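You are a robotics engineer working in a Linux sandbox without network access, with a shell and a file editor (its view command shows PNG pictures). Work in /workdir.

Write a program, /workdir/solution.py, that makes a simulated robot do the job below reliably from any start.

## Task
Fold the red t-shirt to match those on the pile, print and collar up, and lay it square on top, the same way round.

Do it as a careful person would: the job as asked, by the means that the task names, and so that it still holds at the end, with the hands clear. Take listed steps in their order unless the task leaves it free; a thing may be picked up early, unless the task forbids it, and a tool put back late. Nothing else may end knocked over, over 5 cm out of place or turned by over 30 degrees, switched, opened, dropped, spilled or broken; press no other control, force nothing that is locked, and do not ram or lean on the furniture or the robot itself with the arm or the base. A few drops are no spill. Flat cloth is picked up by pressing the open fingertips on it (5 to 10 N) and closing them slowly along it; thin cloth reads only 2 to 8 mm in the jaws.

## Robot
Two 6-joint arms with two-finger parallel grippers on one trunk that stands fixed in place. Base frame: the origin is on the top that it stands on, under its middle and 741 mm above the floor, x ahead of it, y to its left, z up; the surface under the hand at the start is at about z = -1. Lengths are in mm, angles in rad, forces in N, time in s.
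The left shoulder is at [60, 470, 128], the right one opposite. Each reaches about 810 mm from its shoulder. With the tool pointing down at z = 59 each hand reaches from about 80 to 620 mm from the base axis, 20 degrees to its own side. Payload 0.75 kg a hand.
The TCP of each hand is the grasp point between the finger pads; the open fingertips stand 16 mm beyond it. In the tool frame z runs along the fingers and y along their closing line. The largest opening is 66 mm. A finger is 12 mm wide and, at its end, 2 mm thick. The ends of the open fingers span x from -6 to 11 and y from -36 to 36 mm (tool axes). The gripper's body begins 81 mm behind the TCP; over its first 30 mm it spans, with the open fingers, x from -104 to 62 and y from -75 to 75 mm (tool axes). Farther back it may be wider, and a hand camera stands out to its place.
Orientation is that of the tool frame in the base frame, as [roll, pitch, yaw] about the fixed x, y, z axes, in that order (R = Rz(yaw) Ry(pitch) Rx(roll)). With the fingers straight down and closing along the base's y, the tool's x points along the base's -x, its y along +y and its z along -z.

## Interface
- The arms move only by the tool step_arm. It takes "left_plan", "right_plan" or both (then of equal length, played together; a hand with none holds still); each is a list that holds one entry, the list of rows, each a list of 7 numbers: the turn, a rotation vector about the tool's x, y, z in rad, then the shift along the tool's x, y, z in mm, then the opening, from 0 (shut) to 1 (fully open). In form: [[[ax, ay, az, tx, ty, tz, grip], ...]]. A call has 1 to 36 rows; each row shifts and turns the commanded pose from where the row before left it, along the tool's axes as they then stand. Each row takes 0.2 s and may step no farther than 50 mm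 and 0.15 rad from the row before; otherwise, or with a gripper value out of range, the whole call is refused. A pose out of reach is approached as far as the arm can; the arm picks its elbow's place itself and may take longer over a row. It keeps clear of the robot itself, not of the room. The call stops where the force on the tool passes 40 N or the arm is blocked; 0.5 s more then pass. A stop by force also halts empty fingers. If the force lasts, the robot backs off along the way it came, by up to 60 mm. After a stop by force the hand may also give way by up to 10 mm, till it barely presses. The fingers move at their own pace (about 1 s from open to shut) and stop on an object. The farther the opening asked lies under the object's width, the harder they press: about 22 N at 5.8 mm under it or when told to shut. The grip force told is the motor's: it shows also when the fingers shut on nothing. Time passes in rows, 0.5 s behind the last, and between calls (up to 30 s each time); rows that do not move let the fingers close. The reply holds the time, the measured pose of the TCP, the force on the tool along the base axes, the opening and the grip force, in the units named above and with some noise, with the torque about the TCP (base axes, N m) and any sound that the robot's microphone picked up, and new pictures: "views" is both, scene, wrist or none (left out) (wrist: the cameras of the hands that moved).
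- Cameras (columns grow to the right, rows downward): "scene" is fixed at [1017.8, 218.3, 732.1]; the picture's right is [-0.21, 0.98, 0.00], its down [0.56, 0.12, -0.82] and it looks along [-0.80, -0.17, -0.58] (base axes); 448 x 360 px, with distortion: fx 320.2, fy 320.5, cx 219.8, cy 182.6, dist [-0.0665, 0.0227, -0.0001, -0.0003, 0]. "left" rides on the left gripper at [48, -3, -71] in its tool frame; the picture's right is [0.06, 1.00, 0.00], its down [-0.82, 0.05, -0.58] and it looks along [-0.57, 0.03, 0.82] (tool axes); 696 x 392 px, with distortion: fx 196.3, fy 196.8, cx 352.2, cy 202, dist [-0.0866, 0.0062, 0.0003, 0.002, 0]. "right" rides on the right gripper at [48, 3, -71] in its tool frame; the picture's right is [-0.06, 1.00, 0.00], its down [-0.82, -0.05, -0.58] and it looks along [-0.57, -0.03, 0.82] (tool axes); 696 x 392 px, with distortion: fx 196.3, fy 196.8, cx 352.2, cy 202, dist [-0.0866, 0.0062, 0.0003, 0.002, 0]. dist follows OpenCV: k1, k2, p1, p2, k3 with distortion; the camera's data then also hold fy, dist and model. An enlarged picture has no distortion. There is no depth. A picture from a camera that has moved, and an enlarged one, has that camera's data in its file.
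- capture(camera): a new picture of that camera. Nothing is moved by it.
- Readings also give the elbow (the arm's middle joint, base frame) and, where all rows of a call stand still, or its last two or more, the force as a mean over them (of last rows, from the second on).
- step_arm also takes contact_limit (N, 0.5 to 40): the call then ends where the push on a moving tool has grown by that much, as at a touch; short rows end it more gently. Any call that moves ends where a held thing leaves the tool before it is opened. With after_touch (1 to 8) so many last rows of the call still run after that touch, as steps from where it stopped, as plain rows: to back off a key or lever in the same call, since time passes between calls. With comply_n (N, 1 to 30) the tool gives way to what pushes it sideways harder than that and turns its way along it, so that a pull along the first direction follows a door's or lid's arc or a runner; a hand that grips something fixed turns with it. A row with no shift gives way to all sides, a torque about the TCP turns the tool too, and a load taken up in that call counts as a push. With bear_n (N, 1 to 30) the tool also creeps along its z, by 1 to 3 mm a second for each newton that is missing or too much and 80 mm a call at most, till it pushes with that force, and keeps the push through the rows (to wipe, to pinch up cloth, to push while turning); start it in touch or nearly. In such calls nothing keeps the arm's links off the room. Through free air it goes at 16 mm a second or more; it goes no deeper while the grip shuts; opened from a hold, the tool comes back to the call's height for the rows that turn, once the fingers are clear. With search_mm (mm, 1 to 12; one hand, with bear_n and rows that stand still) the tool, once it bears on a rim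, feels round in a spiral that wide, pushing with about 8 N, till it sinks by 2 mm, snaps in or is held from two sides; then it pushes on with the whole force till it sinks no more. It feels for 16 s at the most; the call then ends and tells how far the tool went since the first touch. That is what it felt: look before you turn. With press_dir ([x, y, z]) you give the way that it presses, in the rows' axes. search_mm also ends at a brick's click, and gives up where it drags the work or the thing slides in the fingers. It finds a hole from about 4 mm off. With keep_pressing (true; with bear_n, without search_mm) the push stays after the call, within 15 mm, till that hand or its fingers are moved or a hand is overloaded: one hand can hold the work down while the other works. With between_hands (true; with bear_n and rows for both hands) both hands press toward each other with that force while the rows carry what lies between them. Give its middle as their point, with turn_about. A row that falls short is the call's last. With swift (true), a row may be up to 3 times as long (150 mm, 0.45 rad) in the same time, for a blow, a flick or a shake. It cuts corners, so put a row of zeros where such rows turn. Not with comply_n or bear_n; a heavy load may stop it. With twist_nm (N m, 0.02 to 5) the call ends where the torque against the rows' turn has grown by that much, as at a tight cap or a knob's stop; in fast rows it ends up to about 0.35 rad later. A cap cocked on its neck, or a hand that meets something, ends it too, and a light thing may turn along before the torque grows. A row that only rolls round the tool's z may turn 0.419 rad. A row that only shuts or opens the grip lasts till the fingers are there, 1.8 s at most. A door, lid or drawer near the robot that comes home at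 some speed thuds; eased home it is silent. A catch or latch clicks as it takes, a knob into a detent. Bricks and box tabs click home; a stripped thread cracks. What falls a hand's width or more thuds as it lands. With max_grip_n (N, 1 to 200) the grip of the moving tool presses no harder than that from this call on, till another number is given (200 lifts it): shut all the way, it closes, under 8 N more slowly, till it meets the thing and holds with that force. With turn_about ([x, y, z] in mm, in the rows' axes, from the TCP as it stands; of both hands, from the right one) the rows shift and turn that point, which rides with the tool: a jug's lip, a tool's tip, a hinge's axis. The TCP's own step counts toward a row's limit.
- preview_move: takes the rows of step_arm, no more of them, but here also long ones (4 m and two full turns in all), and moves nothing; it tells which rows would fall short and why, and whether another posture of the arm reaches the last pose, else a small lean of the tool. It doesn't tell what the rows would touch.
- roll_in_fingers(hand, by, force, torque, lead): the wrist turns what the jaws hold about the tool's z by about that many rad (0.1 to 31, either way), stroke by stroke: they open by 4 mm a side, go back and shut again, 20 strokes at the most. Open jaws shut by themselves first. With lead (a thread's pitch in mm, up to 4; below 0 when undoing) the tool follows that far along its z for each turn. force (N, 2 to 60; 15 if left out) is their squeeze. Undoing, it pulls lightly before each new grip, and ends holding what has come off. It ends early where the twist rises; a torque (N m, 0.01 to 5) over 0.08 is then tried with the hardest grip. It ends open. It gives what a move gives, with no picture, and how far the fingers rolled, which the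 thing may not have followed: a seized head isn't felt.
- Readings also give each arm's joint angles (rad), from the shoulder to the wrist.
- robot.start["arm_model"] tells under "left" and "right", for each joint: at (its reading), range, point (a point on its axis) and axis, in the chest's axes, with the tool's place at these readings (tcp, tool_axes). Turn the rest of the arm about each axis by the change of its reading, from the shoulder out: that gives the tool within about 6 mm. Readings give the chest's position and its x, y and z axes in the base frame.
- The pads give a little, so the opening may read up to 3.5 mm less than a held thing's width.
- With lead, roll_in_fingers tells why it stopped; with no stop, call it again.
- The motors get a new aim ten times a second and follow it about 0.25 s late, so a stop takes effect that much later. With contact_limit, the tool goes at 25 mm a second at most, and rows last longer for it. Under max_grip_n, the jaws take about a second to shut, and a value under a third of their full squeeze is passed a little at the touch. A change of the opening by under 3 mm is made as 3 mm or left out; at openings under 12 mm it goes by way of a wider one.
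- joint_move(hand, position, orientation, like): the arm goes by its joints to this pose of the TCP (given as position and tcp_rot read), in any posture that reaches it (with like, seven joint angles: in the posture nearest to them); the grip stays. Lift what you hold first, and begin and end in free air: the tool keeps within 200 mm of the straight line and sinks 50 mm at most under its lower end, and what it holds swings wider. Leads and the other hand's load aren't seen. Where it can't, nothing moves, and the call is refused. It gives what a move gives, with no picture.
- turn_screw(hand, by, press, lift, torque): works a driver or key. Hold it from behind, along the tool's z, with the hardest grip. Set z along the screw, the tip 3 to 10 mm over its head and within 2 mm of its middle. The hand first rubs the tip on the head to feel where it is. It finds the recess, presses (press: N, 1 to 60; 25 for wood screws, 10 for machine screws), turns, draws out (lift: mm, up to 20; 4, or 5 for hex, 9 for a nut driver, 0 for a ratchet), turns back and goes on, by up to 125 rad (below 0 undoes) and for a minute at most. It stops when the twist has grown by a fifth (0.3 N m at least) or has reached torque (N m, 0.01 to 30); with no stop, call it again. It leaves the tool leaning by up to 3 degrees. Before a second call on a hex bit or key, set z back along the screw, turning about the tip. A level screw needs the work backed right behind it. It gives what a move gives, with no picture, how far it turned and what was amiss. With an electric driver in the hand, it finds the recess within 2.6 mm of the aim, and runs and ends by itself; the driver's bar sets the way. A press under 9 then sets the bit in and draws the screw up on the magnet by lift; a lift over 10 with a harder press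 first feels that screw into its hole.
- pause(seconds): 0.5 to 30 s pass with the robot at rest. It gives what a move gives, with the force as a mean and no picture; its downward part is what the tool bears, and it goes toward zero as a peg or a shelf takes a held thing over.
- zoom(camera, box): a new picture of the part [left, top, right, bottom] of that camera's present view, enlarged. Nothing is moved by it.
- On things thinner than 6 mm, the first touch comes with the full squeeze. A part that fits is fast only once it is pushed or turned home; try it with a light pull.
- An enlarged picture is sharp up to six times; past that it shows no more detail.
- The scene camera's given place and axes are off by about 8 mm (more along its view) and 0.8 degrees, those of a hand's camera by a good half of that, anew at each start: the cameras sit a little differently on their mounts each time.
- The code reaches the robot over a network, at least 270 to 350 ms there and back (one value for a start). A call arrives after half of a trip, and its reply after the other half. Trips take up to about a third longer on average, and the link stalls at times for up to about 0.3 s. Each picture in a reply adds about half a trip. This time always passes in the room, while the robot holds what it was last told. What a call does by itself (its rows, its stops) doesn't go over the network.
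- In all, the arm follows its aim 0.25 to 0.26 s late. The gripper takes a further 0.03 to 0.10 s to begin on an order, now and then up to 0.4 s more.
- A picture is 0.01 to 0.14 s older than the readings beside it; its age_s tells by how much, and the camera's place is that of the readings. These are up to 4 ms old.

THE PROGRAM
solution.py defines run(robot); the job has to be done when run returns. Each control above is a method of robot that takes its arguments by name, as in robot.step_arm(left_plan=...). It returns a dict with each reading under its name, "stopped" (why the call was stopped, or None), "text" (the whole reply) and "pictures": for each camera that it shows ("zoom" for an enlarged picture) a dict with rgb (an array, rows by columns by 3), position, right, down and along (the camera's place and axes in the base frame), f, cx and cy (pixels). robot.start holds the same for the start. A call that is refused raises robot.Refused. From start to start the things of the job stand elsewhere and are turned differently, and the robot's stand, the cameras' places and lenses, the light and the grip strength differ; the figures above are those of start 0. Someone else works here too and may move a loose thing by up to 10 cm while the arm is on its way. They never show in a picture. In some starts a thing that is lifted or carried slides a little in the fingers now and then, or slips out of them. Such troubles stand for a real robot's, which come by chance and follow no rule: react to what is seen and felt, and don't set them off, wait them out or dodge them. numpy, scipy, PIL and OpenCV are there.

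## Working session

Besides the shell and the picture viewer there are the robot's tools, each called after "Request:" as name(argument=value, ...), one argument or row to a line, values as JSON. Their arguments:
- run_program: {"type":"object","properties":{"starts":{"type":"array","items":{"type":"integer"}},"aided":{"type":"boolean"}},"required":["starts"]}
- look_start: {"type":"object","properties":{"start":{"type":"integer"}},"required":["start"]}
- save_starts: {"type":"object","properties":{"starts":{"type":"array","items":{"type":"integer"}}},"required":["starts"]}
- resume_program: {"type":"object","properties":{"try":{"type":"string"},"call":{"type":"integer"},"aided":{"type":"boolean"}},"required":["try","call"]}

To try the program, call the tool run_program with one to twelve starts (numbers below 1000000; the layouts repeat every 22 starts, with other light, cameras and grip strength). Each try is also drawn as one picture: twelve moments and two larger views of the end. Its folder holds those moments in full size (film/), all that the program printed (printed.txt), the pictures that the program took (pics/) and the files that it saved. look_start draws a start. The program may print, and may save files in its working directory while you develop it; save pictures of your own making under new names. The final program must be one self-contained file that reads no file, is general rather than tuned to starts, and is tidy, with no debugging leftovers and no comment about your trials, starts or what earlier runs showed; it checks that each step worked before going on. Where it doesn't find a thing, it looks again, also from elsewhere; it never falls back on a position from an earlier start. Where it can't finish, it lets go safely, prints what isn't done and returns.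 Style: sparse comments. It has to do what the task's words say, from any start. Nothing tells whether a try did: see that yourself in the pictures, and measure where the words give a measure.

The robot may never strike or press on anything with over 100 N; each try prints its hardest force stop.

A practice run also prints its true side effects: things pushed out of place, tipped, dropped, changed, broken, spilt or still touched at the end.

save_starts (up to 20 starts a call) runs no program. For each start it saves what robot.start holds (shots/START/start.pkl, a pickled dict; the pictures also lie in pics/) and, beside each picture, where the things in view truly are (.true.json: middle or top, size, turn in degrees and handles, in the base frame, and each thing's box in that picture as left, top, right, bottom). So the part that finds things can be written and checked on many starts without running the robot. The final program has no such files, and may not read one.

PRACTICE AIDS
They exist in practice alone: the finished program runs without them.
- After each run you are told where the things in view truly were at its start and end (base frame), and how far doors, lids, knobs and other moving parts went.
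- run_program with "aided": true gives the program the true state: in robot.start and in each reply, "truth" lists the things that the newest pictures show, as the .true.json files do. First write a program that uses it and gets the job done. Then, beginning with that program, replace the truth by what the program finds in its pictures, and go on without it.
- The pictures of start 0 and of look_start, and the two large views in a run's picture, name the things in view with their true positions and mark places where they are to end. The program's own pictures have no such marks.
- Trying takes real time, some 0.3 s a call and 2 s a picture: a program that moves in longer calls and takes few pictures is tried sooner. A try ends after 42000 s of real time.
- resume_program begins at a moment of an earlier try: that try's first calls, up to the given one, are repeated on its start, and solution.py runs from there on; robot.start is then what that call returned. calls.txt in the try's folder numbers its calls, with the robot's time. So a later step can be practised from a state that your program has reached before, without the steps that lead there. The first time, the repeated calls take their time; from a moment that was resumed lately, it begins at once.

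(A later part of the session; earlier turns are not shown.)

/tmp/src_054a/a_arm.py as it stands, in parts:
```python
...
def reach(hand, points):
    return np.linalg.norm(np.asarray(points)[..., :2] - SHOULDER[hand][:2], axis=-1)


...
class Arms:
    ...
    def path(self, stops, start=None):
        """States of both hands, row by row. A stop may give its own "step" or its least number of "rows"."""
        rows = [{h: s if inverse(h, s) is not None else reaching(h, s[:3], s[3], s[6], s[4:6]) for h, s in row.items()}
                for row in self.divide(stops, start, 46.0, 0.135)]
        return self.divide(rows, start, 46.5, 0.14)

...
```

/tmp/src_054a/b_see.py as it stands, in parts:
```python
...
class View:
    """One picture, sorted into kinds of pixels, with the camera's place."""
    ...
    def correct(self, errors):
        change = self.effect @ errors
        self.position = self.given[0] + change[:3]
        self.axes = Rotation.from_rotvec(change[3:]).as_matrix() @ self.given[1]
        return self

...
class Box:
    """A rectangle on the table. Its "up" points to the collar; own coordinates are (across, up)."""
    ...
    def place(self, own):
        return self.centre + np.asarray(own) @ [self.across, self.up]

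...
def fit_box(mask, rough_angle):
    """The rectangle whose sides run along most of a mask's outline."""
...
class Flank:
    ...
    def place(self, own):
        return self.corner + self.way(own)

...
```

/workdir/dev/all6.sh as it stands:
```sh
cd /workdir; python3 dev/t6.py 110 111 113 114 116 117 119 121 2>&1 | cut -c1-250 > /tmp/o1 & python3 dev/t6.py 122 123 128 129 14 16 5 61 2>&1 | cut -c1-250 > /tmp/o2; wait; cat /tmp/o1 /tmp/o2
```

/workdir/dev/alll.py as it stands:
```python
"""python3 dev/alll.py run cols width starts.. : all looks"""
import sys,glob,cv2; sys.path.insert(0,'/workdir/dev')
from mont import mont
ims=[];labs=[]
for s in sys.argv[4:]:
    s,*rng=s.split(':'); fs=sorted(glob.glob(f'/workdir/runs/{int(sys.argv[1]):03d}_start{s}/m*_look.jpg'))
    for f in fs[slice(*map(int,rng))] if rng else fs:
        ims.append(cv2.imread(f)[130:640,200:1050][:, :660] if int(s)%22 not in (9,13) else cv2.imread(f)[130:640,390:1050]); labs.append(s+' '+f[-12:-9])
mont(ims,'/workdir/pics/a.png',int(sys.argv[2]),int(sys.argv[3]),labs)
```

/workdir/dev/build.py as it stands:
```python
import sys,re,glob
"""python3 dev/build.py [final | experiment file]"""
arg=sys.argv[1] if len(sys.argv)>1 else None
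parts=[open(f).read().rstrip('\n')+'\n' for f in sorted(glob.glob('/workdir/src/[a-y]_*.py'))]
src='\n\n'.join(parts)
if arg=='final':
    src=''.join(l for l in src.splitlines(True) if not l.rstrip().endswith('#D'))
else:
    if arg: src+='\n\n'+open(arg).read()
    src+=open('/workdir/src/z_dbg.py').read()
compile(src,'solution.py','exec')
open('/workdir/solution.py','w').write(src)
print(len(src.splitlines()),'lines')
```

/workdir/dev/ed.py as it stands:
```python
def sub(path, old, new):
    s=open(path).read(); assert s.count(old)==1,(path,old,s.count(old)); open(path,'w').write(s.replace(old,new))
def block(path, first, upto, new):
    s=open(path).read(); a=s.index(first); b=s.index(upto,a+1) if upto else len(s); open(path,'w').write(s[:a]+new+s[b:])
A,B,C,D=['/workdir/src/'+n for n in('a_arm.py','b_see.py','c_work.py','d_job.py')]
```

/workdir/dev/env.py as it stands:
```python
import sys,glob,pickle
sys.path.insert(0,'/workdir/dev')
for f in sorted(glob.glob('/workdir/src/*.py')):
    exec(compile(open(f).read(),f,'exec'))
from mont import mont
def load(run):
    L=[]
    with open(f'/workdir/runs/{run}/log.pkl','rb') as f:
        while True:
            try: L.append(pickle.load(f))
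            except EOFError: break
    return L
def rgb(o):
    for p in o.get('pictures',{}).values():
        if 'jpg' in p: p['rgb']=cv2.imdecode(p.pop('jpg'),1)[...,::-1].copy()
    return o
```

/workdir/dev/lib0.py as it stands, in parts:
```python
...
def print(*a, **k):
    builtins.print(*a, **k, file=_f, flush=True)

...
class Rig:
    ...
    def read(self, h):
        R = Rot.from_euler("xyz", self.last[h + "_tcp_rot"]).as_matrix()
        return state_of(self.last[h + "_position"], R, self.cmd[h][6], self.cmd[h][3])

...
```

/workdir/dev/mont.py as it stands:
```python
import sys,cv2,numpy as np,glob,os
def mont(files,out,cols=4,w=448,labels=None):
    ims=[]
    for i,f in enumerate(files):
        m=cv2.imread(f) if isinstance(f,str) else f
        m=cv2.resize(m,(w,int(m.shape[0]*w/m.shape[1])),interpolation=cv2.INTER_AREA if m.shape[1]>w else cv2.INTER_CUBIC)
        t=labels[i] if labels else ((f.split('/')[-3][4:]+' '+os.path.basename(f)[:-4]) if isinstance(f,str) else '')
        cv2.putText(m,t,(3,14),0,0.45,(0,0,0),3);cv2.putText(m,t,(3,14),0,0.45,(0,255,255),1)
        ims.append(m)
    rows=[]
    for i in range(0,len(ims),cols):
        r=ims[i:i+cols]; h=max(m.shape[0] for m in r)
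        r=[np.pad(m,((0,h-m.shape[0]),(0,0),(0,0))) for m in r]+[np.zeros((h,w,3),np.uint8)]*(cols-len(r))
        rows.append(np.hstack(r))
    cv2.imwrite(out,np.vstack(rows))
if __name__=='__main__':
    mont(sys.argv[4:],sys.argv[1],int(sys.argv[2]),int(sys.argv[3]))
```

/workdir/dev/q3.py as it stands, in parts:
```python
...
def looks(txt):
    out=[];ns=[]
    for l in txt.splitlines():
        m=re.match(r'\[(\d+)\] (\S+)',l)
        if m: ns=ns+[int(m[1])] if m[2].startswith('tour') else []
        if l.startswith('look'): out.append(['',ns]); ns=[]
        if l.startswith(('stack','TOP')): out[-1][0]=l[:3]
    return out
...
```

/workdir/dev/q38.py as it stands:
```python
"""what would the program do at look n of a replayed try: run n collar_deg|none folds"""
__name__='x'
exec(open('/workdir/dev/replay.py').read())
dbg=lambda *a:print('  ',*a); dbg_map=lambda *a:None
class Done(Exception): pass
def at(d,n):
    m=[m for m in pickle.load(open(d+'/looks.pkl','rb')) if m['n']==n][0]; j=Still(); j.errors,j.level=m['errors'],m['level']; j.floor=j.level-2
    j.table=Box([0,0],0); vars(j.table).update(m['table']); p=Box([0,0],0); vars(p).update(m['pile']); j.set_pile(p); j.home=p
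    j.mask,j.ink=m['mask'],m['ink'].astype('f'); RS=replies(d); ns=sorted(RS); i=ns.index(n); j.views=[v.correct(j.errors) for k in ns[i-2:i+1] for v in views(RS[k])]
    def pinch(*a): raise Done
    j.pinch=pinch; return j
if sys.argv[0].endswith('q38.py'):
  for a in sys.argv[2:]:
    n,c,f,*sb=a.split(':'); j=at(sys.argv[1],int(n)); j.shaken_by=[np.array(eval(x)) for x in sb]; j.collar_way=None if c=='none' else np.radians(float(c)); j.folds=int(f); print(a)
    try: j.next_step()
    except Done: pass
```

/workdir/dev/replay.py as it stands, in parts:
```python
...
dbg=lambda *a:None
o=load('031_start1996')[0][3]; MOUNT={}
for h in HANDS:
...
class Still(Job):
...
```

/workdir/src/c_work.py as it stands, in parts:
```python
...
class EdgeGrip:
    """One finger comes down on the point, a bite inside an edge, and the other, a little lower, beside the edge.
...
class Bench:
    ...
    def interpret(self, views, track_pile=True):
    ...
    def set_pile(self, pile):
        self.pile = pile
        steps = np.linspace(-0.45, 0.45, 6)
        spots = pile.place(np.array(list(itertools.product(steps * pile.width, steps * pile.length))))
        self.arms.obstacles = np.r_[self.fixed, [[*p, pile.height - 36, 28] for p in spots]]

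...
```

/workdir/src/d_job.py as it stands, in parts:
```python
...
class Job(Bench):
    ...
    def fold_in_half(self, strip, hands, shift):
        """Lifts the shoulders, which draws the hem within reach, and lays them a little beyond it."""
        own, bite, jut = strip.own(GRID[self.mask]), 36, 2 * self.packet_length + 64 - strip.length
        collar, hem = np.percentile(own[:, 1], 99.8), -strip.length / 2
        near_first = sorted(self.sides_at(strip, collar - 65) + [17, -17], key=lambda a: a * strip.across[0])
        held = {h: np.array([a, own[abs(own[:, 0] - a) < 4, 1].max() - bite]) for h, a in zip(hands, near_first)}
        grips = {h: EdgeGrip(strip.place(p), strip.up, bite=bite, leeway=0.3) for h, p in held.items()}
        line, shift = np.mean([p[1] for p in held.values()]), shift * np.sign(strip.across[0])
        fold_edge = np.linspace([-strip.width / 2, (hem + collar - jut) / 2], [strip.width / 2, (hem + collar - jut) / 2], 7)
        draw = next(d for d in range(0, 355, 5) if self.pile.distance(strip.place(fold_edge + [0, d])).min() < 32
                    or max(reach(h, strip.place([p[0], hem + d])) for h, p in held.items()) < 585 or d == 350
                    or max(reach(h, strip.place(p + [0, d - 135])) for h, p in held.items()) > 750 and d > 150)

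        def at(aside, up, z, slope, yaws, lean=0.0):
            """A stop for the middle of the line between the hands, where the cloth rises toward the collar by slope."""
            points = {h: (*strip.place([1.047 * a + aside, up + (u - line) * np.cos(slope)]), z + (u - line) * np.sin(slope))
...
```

View /workdir/pics/a.png

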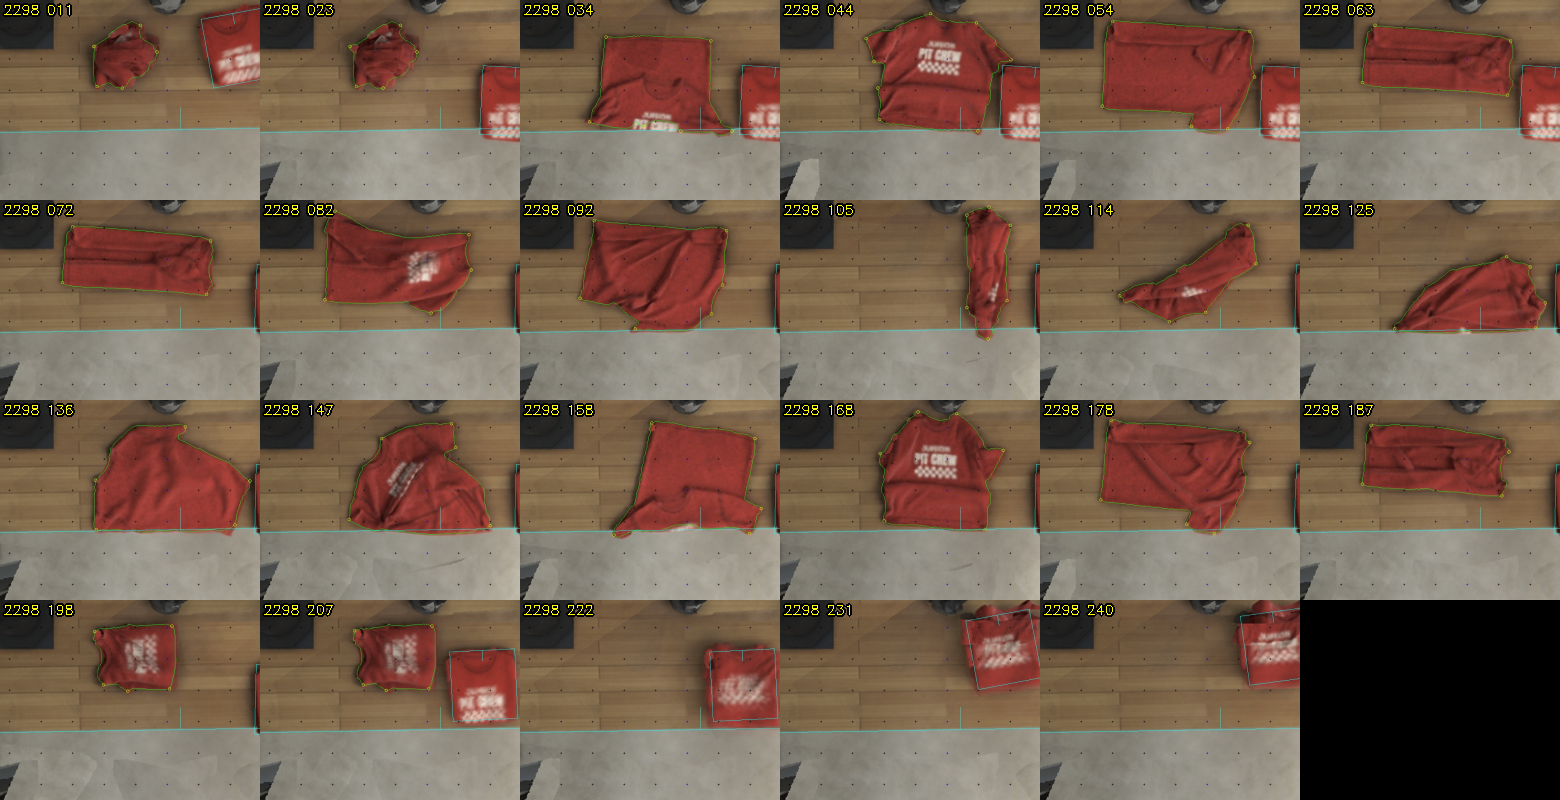

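```bash
cd /workdir && grep -A8 -m1 "^fold_in_half" runs/054_start2298/verbose.txt | cut -c1-200; grep -E "^(look|tidy|turn_over|shove|SETBACK|slide|TOP|REGRIP|spread_out|no plan)" runs/054_start2226/verbose.txt | sed -E 's/ area [0-9.]*//; s/\{.*\}//; s/(pile \[[^]]*\] [-0-9.]*).*/\1/' | cut -c1-90 | uniq | tr '\n' ';' | cut -c1-4500; python3 dev/alll.py 54 6 260 2226
```

```text
fold_in_half [204. -94.] 190 467 235.38391392592305 {'left': array([-74.13592693, 192.97472301]), 'right': array([ 75.43856071, 197.38704857])} 215 67.67319631082478
no plan (0, [('left', [146.0, 104.0], 96), ('right', [295.0, 97.0], 3)])
fold_in_half [204. -94.] 190 467 235.38391392592305 {'left': array([-74.13592693, 192.97472301]), 'right': array([ 75.43856071, 197.38704857])} 215 67.67319631082478
no plan (0, [('left', [146.0, 104.0], 96), ('right', [295.0, 97.0], 3)])
fold_in_half [204. -94.] 190 467 235.38391392592305 {'left': array([-74.13592693, 192.97472301]), 'right': array([ 75.43856071, 197.38704857])} 215 67.67319631082478
no plan (0, [('left', [146.0, 104.0], 96), ('right', [295.0, 97.0], 3)])
fold_in_half [204. -94.] 190 467 235.38391392592305 {'right': array([-74.13592693, 192.97472301]), 'left': array([ 75.43856071, 197.38704857])} 265 67.67319631082478
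no plan (0, [('right', [146.0, 104.0], 0), ('left', [295.0, 97.0], 96)])
fold_in_half [204. -94.] 190 467 235.38391392592305 {'right': array([-74.13592693, 192.97472301]), 'left': array([ 75.43856071, 197.38704857])} 265 67.67319631082478
look 11 pile [204. 201.] 174.0;shove  524 102 [287. 394.] 174.0;look 23 pile [279. 397.] 173.0;look 35 pile [279. 398.] 173.0;spread_out [ 90. -15.] -0.0 330 39 276;look 45 pile [278. 398.] 172.0;turn_over -58 [  90. -315.] 86.0 87 55 418 434;look 55 pile [281. 397.] 173.0;tidy 1 [-1.93 -1.48 -2.66  1.87  0.  ];look 66 pile [280. 397.] 173.0;spread_out [ 90.  -22.5] -0.0 330 34 287;look 76 pile [280. 398.] 172.0;look 87 pile [279. 397.] 173.0;spread_out [ 90. -15.] -0.0 330 44 262;no plan (0, [('left', [384.0, -237.0], 0), ('right', [124.0, -263.0], 159)]);spread_out [ 90. -15.] -0.0 330 44 261;no plan (0, [('left', [383.0, -237.0], 0), ('right', [123.0, -263.0], 156)]);look 98 pile [281. 398.] 172.0;spread_out [ 90. -15.] -0.0 330 39 273;look 108 pile [282. 398.] 172.0;turn_over -58 [  90. -315.] 86.0 88 55 453 434;look 118 pile [280. 398.] 172.0;tidy 1 [ 0.18 -0.84 -1.59  0.02  0.  ];turn_over -29 [  90. -315.] 86.0 87 -20 394 416;look 128 pile [279. 397.] 173.0;turn_over -59 [  90. -315.] 86.0 86 55 454 435;look 138 pile [280. 398.] 172.0;tidy 1 [ 0.51 -0.37 -0.85  0.28  0.  ];look 147 pile [281. 398.] 172.0;tidy 2 [-0.27 -0.45 -0.1   0.36  0.  ];no plan (0, [('left', [122.0, 112.0], 90), ('right', [263.0, 104.0], 4)]);no plan (0, [('right', [122.0, 112.0], 0), ('left', [263.0, 104.0], 90)]);look 160 pile [280. 397.] 173.0;look 171 pile [282. 398.] 172.0;spread_out [ 120. -195.] 5.0 330 57 225;no plan (23945, [('left', [177.0, -121.0], 86), ('right', [380.0, -217.0], 284)]) ;look 182 pile [280. 398.] 172.0;shove  245 106 [248. 267.]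 161.0;look 191 pile [248. 267.] 161.0;SETBACK the pile is not where it was pushed;look 194 pile [248. 267.] 161.0;shove  106 68 [246. 237.] 155.0;look 203 pile [246. 237.] 155.0;SETBACK the pile is not where it was pushed;look 206 pile [246. 237.] 155.0;shove  68 49 [239. 193.] 155.0;look 215 pile [239. 193.] 155.0;SETBACK the pile is not where it was pushed;look 218 pile [239. 193.] 155.0;
```

View /workdir/pics/a.png

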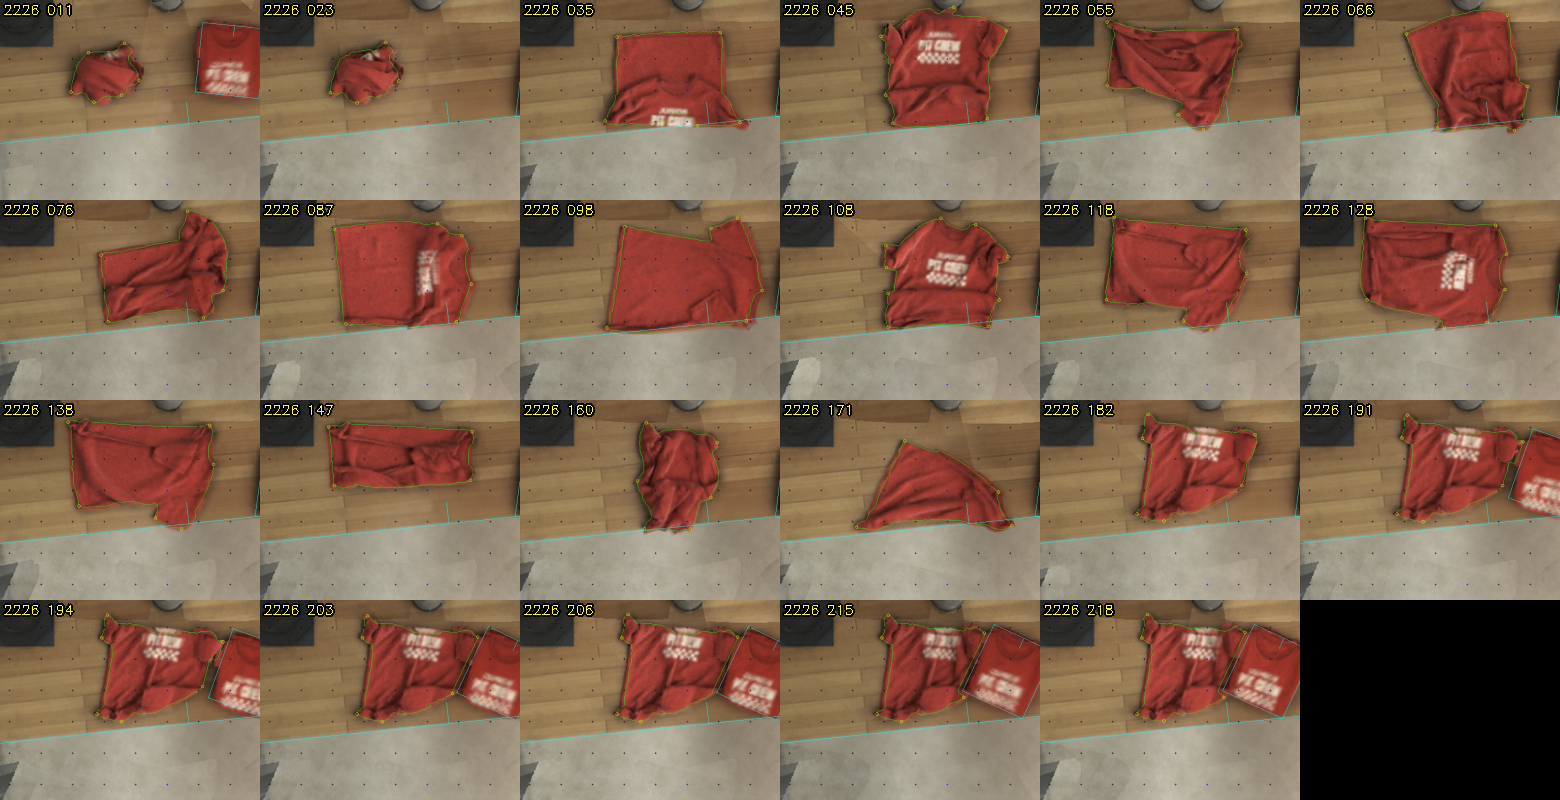

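```bash
cd /workdir && python3 - <<'E'
exec(open('dev/ed.py').read())
sub(D,'''        grips = {h: EdgeGrip(strip.place(p), strip.up, bite=bite, leeway=0.3) for h, p in held.items()}
''','''        grips = {h: EdgeGrip(strip.place(p), strip.up, bite=bite, leeway=0.3 if reach(h, strip.place(p)) < 595 else 0.55)
                 for h, p in held.items()}
''')
E
cat > dev/q59.py <<'E'
exec(open('/workdir/dev/q38.py').read())
dbg=lambda *a: print('  ',str(a)[:230]) if a[0] in('plan','no plan') else None
for d,n in (('runs/054_start2298',72),('runs/054_start2226',147)):
  for dy in (0,6,12):
    m=[m for m in pickle.load(open(d+'/looks.pkl','rb')) if m['n']==n][0]; j=Still(); j.errors,j.level=m['errors'],m['level']; j.floor=j.level-2
    j.table=Box([0,0],0); vars(j.table).update(m['table']); p=Box([0,0],0); vars(p).update(m['pile']); j.set_pile(p); j.mask=np.roll(m['mask'],dy,1)
    def pinch(*a): raise Done
    j.pinch=pinch; print(d,dy*2.5,j.shortfall)
    try: any(j.fold_in_half(fit_box(j.mask,np.pi/2),j.hands,s) for s in (0,25))
    except Done: pass
E
python3 dev/q59.py; grep -E "force|stop" runs/054_start2226/verbose.txt | grep -v "^ \|plan" | cut -c1-260 | head -3; grep -B3 -m1 SETBACK runs/054_start2298/verbose.txt | cut -c1-220
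```

```text
[13] feel_table<survey t=52.0 real=57 rows=23 stopped in row 23 (right hand): the force on the tool changed by as much as was asked; the commanded pose now  | l [330 364 -14] e[ 3 -1  7] F[1 0 2] w40.6 | r [ 347 -427  -14] e[ 3  2 12] F[1 1 5] w40.6
[27] close_on<pinch t=101.0 real=142 rows=8 stops so far: 1, the hardest at 42 N stopped in row 3 (right hand): the force on the tool passed its limit at 42 N (the readings are from after the | l [ 263 -105   20] e[  9  -2 -26] F[ 1 -1  4] w6.8 | r [ 298 -297 
[28] close_on<pinch t=104.0 real=178 rows=8 stops so far: 1, the hardest at 42 N | l [ 263 -105   20] e[ -2   2 -15] F[ 3 -7 -3] w4.3 | r [ 298 -297   26] e[-3  0 -6] F[ 2  1 -4] w4.0
[99] shake_out<wrapped t=398.4 real=1487 rows=18 stopped in row 8 (left hand): the force on the tool changed by as much as was asked; the commanded pose now li | l [320 -24 218] e[-11 -47  21] F[-4  7 -4] w2.8 | r [ 320 
[100] carry<shake_out t=406.6 real=1550 rows=36 | l [426 142  12] e[-2 -1  4] F[-4  4  0] w2.8 | r [ 426 -157   12] e[ 6 -5  3] F[-4 -4  0] w0.0
[101] carry<shake_out t=408.0 real=1565 rows=3 | l [426 142  12] e[-1 -2  4] F[-6  4  2] w2.8 | r [ 426 -157   12] e[ 7 -4  3] F[-5 -3  1] w0.0
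SETBACK the right hand does not hold the clothTraceback (most recent call last):
  File "/workdir/dev/q59.py", line 5, in <module>
    m=[m for m in pickle.load(open(d+'/looks.pkl','rb')) if m['n']==n][0]; j=Still(); j.errors,j.level=m['errors'],m['level']; j.floor=j.level-2
                              ~~~~^^^^^^^^^^^^^^^^^^^^^
FileNotFoundError: [Errno 2] No such file or directory: 'runs/054_start2298/looks.pkl'
```

```bash
cd /workdir && python3 - <<'E'
import sys,glob,cv2; sys.path.insert(0,'dev')
from mont import mont
d='runs/054_start2298/'
fs=sorted(glob.glob(d+'m*_end.jpg'))[-1:]
ims=[cv2.imread(f)[180:500,620:1020] for f in fs]
P=sorted(glob.glob(d+'pics/*left.png'))
ims+=[cv2.imread(f)[:,100:590] for f in (P[-4],P[-2])]+[cv2.imread(sorted(glob.glob(d+'film/*.png'))[-1])[:,70:570]]
mont([cv2.resize(i,(400,320)) for i in ims],'pics/b.png',4,390,['end','a','b','film'])
E
```

```text
(no output)
```

View /workdir/pics/b.png

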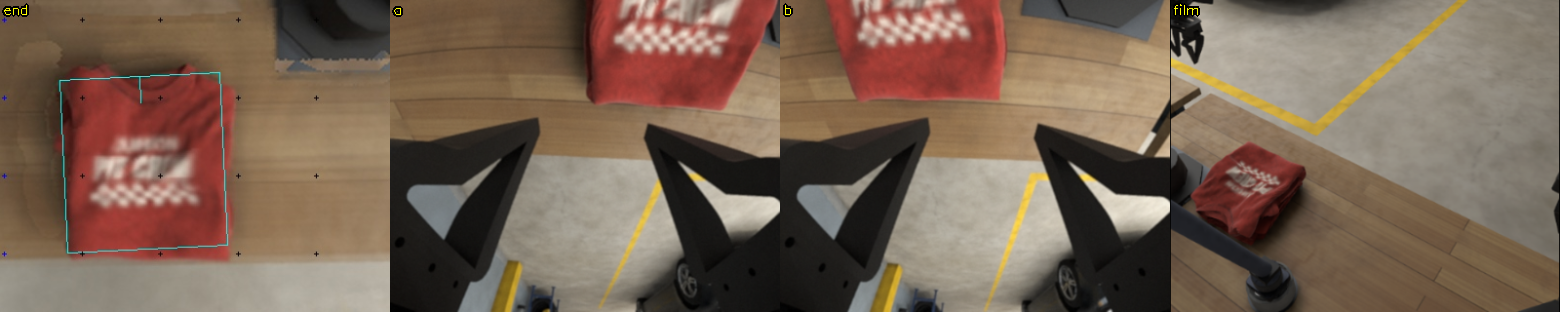

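```bash
cd /workdir && ls runs/054_start2298 | grep -v jpg | tr '\n' ' '; grep -n "def dbg_keep" -A4 src/z_dbg.py; cat > dev/q59.py <<'E'
exec(open('/workdir/dev/q38.py').read())
dbg=lambda *a: print('  ',str(a)[:200]) if a[0] in('plan','no plan') else None
def atlog(run,n):
    j=Still(); j.errors,j.level,t=pickle.load(open(f'runs/{run}/calibration.pkl','rb')); j.floor=j.level-2
    j.table=Box([0,0],0); vars(j.table).update(t)
    j.interpret([View(c,o).correct(j.errors) for k,w,kw,o in load(run) if n-6<k<=n for c in o.get('pictures',{})][-11 if n==72 else -7:])
    def pinch(*a): raise Done
    j.pinch=pinch; return j
for d,n in (('054_start2298',72),('054_start2226',147)):
  j=atlog(d,n); m=j.mask
  for dy in (0,6,12):
    j.mask=np.roll(m,dy,1); print(d,dy*2.5,round(j.shortfall))
    try: any(j.fold_in_half(fit_box(j.mask,np.pi/2),j.hands,s) for s in (0,25))
    except Done: pass
E
python3 dev/q59.py
```

```text
calls.txt film film.png log.pkl pics printed.txt solution.py verbose.txt 95:def dbg_keep(name, value):
96-    if _vf[0] is not None:
97-        with open("log.pkl", "ab") as f:
98-            pickle.dump((_n[0], name, value, {}), f)
99-Traceback (most recent call last):
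  File "/workdir/dev/q59.py", line 10, in <module>
    j=atlog(d,n); m=j.mask
  File "/workdir/dev/q59.py", line 4, in atlog
    j=Still(); j.errors,j.level,t=pickle.load(open(f'runs/{run}/calibration.pkl','rb')); j.floor=j.level-2
                                              ~~~~^^^^^^^^^^^^^^^^^^^^^^^^^^^^^^^^^^^^
FileNotFoundError: [Errno 2] No such file or directory: 'runs/054_start2298/calibration.pkl'
```

```bash
cd /workdir && sed -i "s|pickle.load(open(f'runs/{run}/calibration.pkl','rb'))|[e[2] for e in load(run) if e[1]=='calibration'][0]|" dev/q59.py && python3 dev/q59.py
```

```text
Traceback (most recent call last):
  File "/workdir/dev/q59.py", line 10, in <module>
    j=atlog(d,n); m=j.mask
  File "/workdir/dev/q59.py", line 6, in atlog
    j.interpret([View(c,o).correct(j.errors) for k,w,kw,o in load(run) if n-6<k<=n for c in o.get('pictures',{})][-11 if n==72 else -7:])
                 ~~~~^^^^^
  File "/workdir/src/b_see.py", line 65, in __init__
    rgb = np.asarray(data["rgb"], np.float32)
                     ~~~~^^^^^^^
KeyError: 'rgb'
```

```bash
cd /workdir && python3 - <<'E'
exec(open('dev/env.py').read())
o=[e for e in load('054_start2298') if e[3].get('pictures')][3][3]
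print({k:type(v).__name__ for k,v in list(o['pictures'].values())[0].items()})
E
grep -n "rgb" dev/env.py src/z_dbg.py | cut -c1-170
```

```text
{'position': 'ndarray', 'right': 'ndarray', 'down': 'ndarray', 'along': 'ndarray', 'f': 'float', 'cx': 'float', 'cy': 'float', 'fy': 'float', 'dist': 'ndarray', 'model': 'str', 'age_s': 'float', 'jpg': 'ndarray'}
dev/env.py:13:def rgb(o):
dev/env.py:15:        if 'jpg' in p: p['rgb']=cv2.imdecode(p.pop('jpg'),1)[...,::-1].copy()
src/z_dbg.py:46:        rgb, clear, one, steep = v.from_above(height, v.data["rgb"], v.clear, np.ones_like(v.grey))
src/z_dbg.py:48:        acc += rgb * w[..., None]; ws += w
src/z_dbg.py:79:        o["pictures"] = {c: {**{k: v for k, v in p.items() if k != "rgb"}, "jpg": cv2.imencode(".png", p["rgb"][..., ::-1])[1]} for c, p in o.get("picture
```

```bash
cd /workdir && sed -i "s|if n-6<k<=n for c|if n-6<k<=n and o.get('pictures') and (rgb(o),) for c|" dev/q59.py && python3 dev/q59.py
```

```text
054_start2298 0.0 55
   ('plan', np.float64(3.32), 2, ["stop 4 ['left hit'] {'left': [137.1, 30.6, 99.8, -3.2, 0.0, 0.1], 'right': [293.2, 17.8, 101.7, 0.5, 0.0, 0.2]}"], {'left': [147.28, 128.16, -2.59, -0.07, 0.79, -0.12, 
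054_start2298 15.0 55
   ('no plan', (11, [('left', [146.0, 119.0], 96), ('right', [295.0, 112.0], 5)]), "\n   [-3.2  0.5] stop 4 ['left hit'] {'left': [136.0, 30.6, 99.8, -3.2, 0.0, 0.1], 'right': [292.2, 17.8, 101.7, 0.5, 0
   ('plan', np.float64(3.27), 0, [], {'left': [147.28, 143.16, -2.59, -3.21, 0.59, -0.1, 0.73], 'right': [282.95, 136.49, -2.59, 0.45, 0.57, 0.21, 0.84]})
054_start2298 30.0 55
   ('no plan', (5, [('left', [146.0, 134.0], 96), ('right', [295.0, 127.0], 3)]), "\n   [-3.2  0.5] stop 4 ['left hit'] {'left': [135.0, 30.7, 99.8, -3.2, 0.0, 0.1], 'right': [291.1, 17.8, 101.7, 0.5, 0.
   ('plan', np.float64(3.67), 0, [], {'left': [147.28, 158.16, -2.59, -3.21, 0.69, -0.11, 0.73], 'right': [282.95, 151.49, -2.59, 0.45, 0.66, 0.25, 0.84]})
054_start2226 0.0 67
   ('plan', np.float64(3.43), 8, ["stop 4 ['left hit'] {'left': [117.6, 27.0, 106.0, -3.2, 0.0, -0.0], 'right': [265.4, 28.2, 100.0, 0.5, 0.0, 0.1]}"], {'left': [116.51, 135.65, -3.69, 0.24, 0.69, 0.11, 
054_start2226 15.0 67
   ('plan', np.float64(3.83), 5, ["stop 4 ['left hit'] {'left': [117.4, 27.0, 106.0, -3.2, 0.0, -0.0], 'right': [265.1, 28.2, 100.0, 0.5, 0.0, 0.1]}"], {'left': [116.51, 150.65, -3.69, 0.24, 0.79, 0.14, 
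054_start2226 30.0 67
   ('no plan', (2, [('left', [123.0, 142.0], 90), ('right', [263.0, 132.0], 4)]), "\n   [-3.2  0.5] stop 4 ['left hit'] {'left': [117.1, 27.0, 106.0, -3.2, 0.0, -0.0], 'right': [264.8, 28.2, 100.0, 0.5, 
   ('no plan', (2, [('left', [123.0, 142.0], 90), ('right', [263.0, 132.0], 4)]), "\n   [-3.2  0.5] stop 4 ['left hit'] {'left': [141.6, -1.3, 104.1, -3.2, 0.0, -0.0], 'right': [289.4, 0.6, 98.6, 0.5, 0.
```

```bash
cd /workdir && cat > dev/q60.py <<'E'
exec(open('/workdir/dev/q59.py').read().split("for d,n in")[0])
j=atlog('054_start2298',72); h=dict(vars(j.pile)); h['centre']=np.array([162.,228]); h['angle']=-2.96
pickle.dump([dict(n=0,pile=h),dict(n=72,pile=vars(j.pile),table=vars(j.table),level=j.level,errors=j.errors)],open('runs/054_start2298/looks.pkl','wb'))
E
python3 dev/q60.py; python3 dev/res2.py runs/054_start2298 72 86 2 2 "dict(floor=-2)" && python3 dev/build.py dev/e8.py; sed -n 70,74p runs/054_start2298/calls.txt | cut -c1-100; grep -E "^\[7[123]\]" runs/054_start2298/verbose.txt | cut -c1-170
```

```text
1946 lines
70 288.5 s step_arm
71 290.4 s step_arm
72 292.2 s step_arm
73 298.7 s step_arm
74 300.9 s step_arm
[71] tour<look t=290.4 real=946 rows=4 | l [395 373 200] e[-9  6 -2] F[-4  1 -2] w66.0
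[72] tour<look t=292.2 real=948 rows=4 | l [265 463 200] e[-2  6 -1] F[4 0 2] w66.0
[73] pinch<take t=298.7 real=955 rows=15 | l [304 120 125] e[-4 10 -2] F[-3  5 -2] w43.5 | r [ 256 -324  125] e[-2 -1  6] F[0 0 2] w40.5
```

Request:
resume_program(
  try="054_start2298",
  call=69,
)

```text
start 2298: the program ran to its end; ended at 421 s after 38 calls; force stops 0; side effects: js pile was pushed out of place; picture: runs/055_start2298/film.png
truly, at the start (base frame, mm): red t-shirt middle [193.0, -137.0, 28.0], its own corners (two of the hem, then the upper outer ends) [[273.0, -146.0, -1.0], [200.0, -107.0, 2.0], [193.0, -50.0, -1.0], [261.0, -217.0, -1.0]], the middle of its top edge [92.0, -127.0, 7.0], 17% lying open; folded red t-shirt middle [163.0, 228.0, 29.0], turned 103.0 degrees; folded red t-shirt middle [153.0, 215.0, 8.0], turned 100.0 degrees
truly, at the end (base frame, mm): red t-shirt middle [331.0, 216.0, 54.0], its own corners (two of the hem, then the upper outer ends) [[251.0, 180.0, 46.0], [270.0, 275.0, 42.0], [285.0, 182.0, 61.0], [332.0, 119.0, 60.0]], the middle of its top edge [205.0, 211.0, 32.0], 28% lying open; folded red t-shirt middle [333.0, 217.0, 29.0], turned 100.0 degrees; folded red t-shirt middle [324.0, 215.0, 8.0], turned 99.0 degrees
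in_half shove stack 420.3
real 1571 s
```

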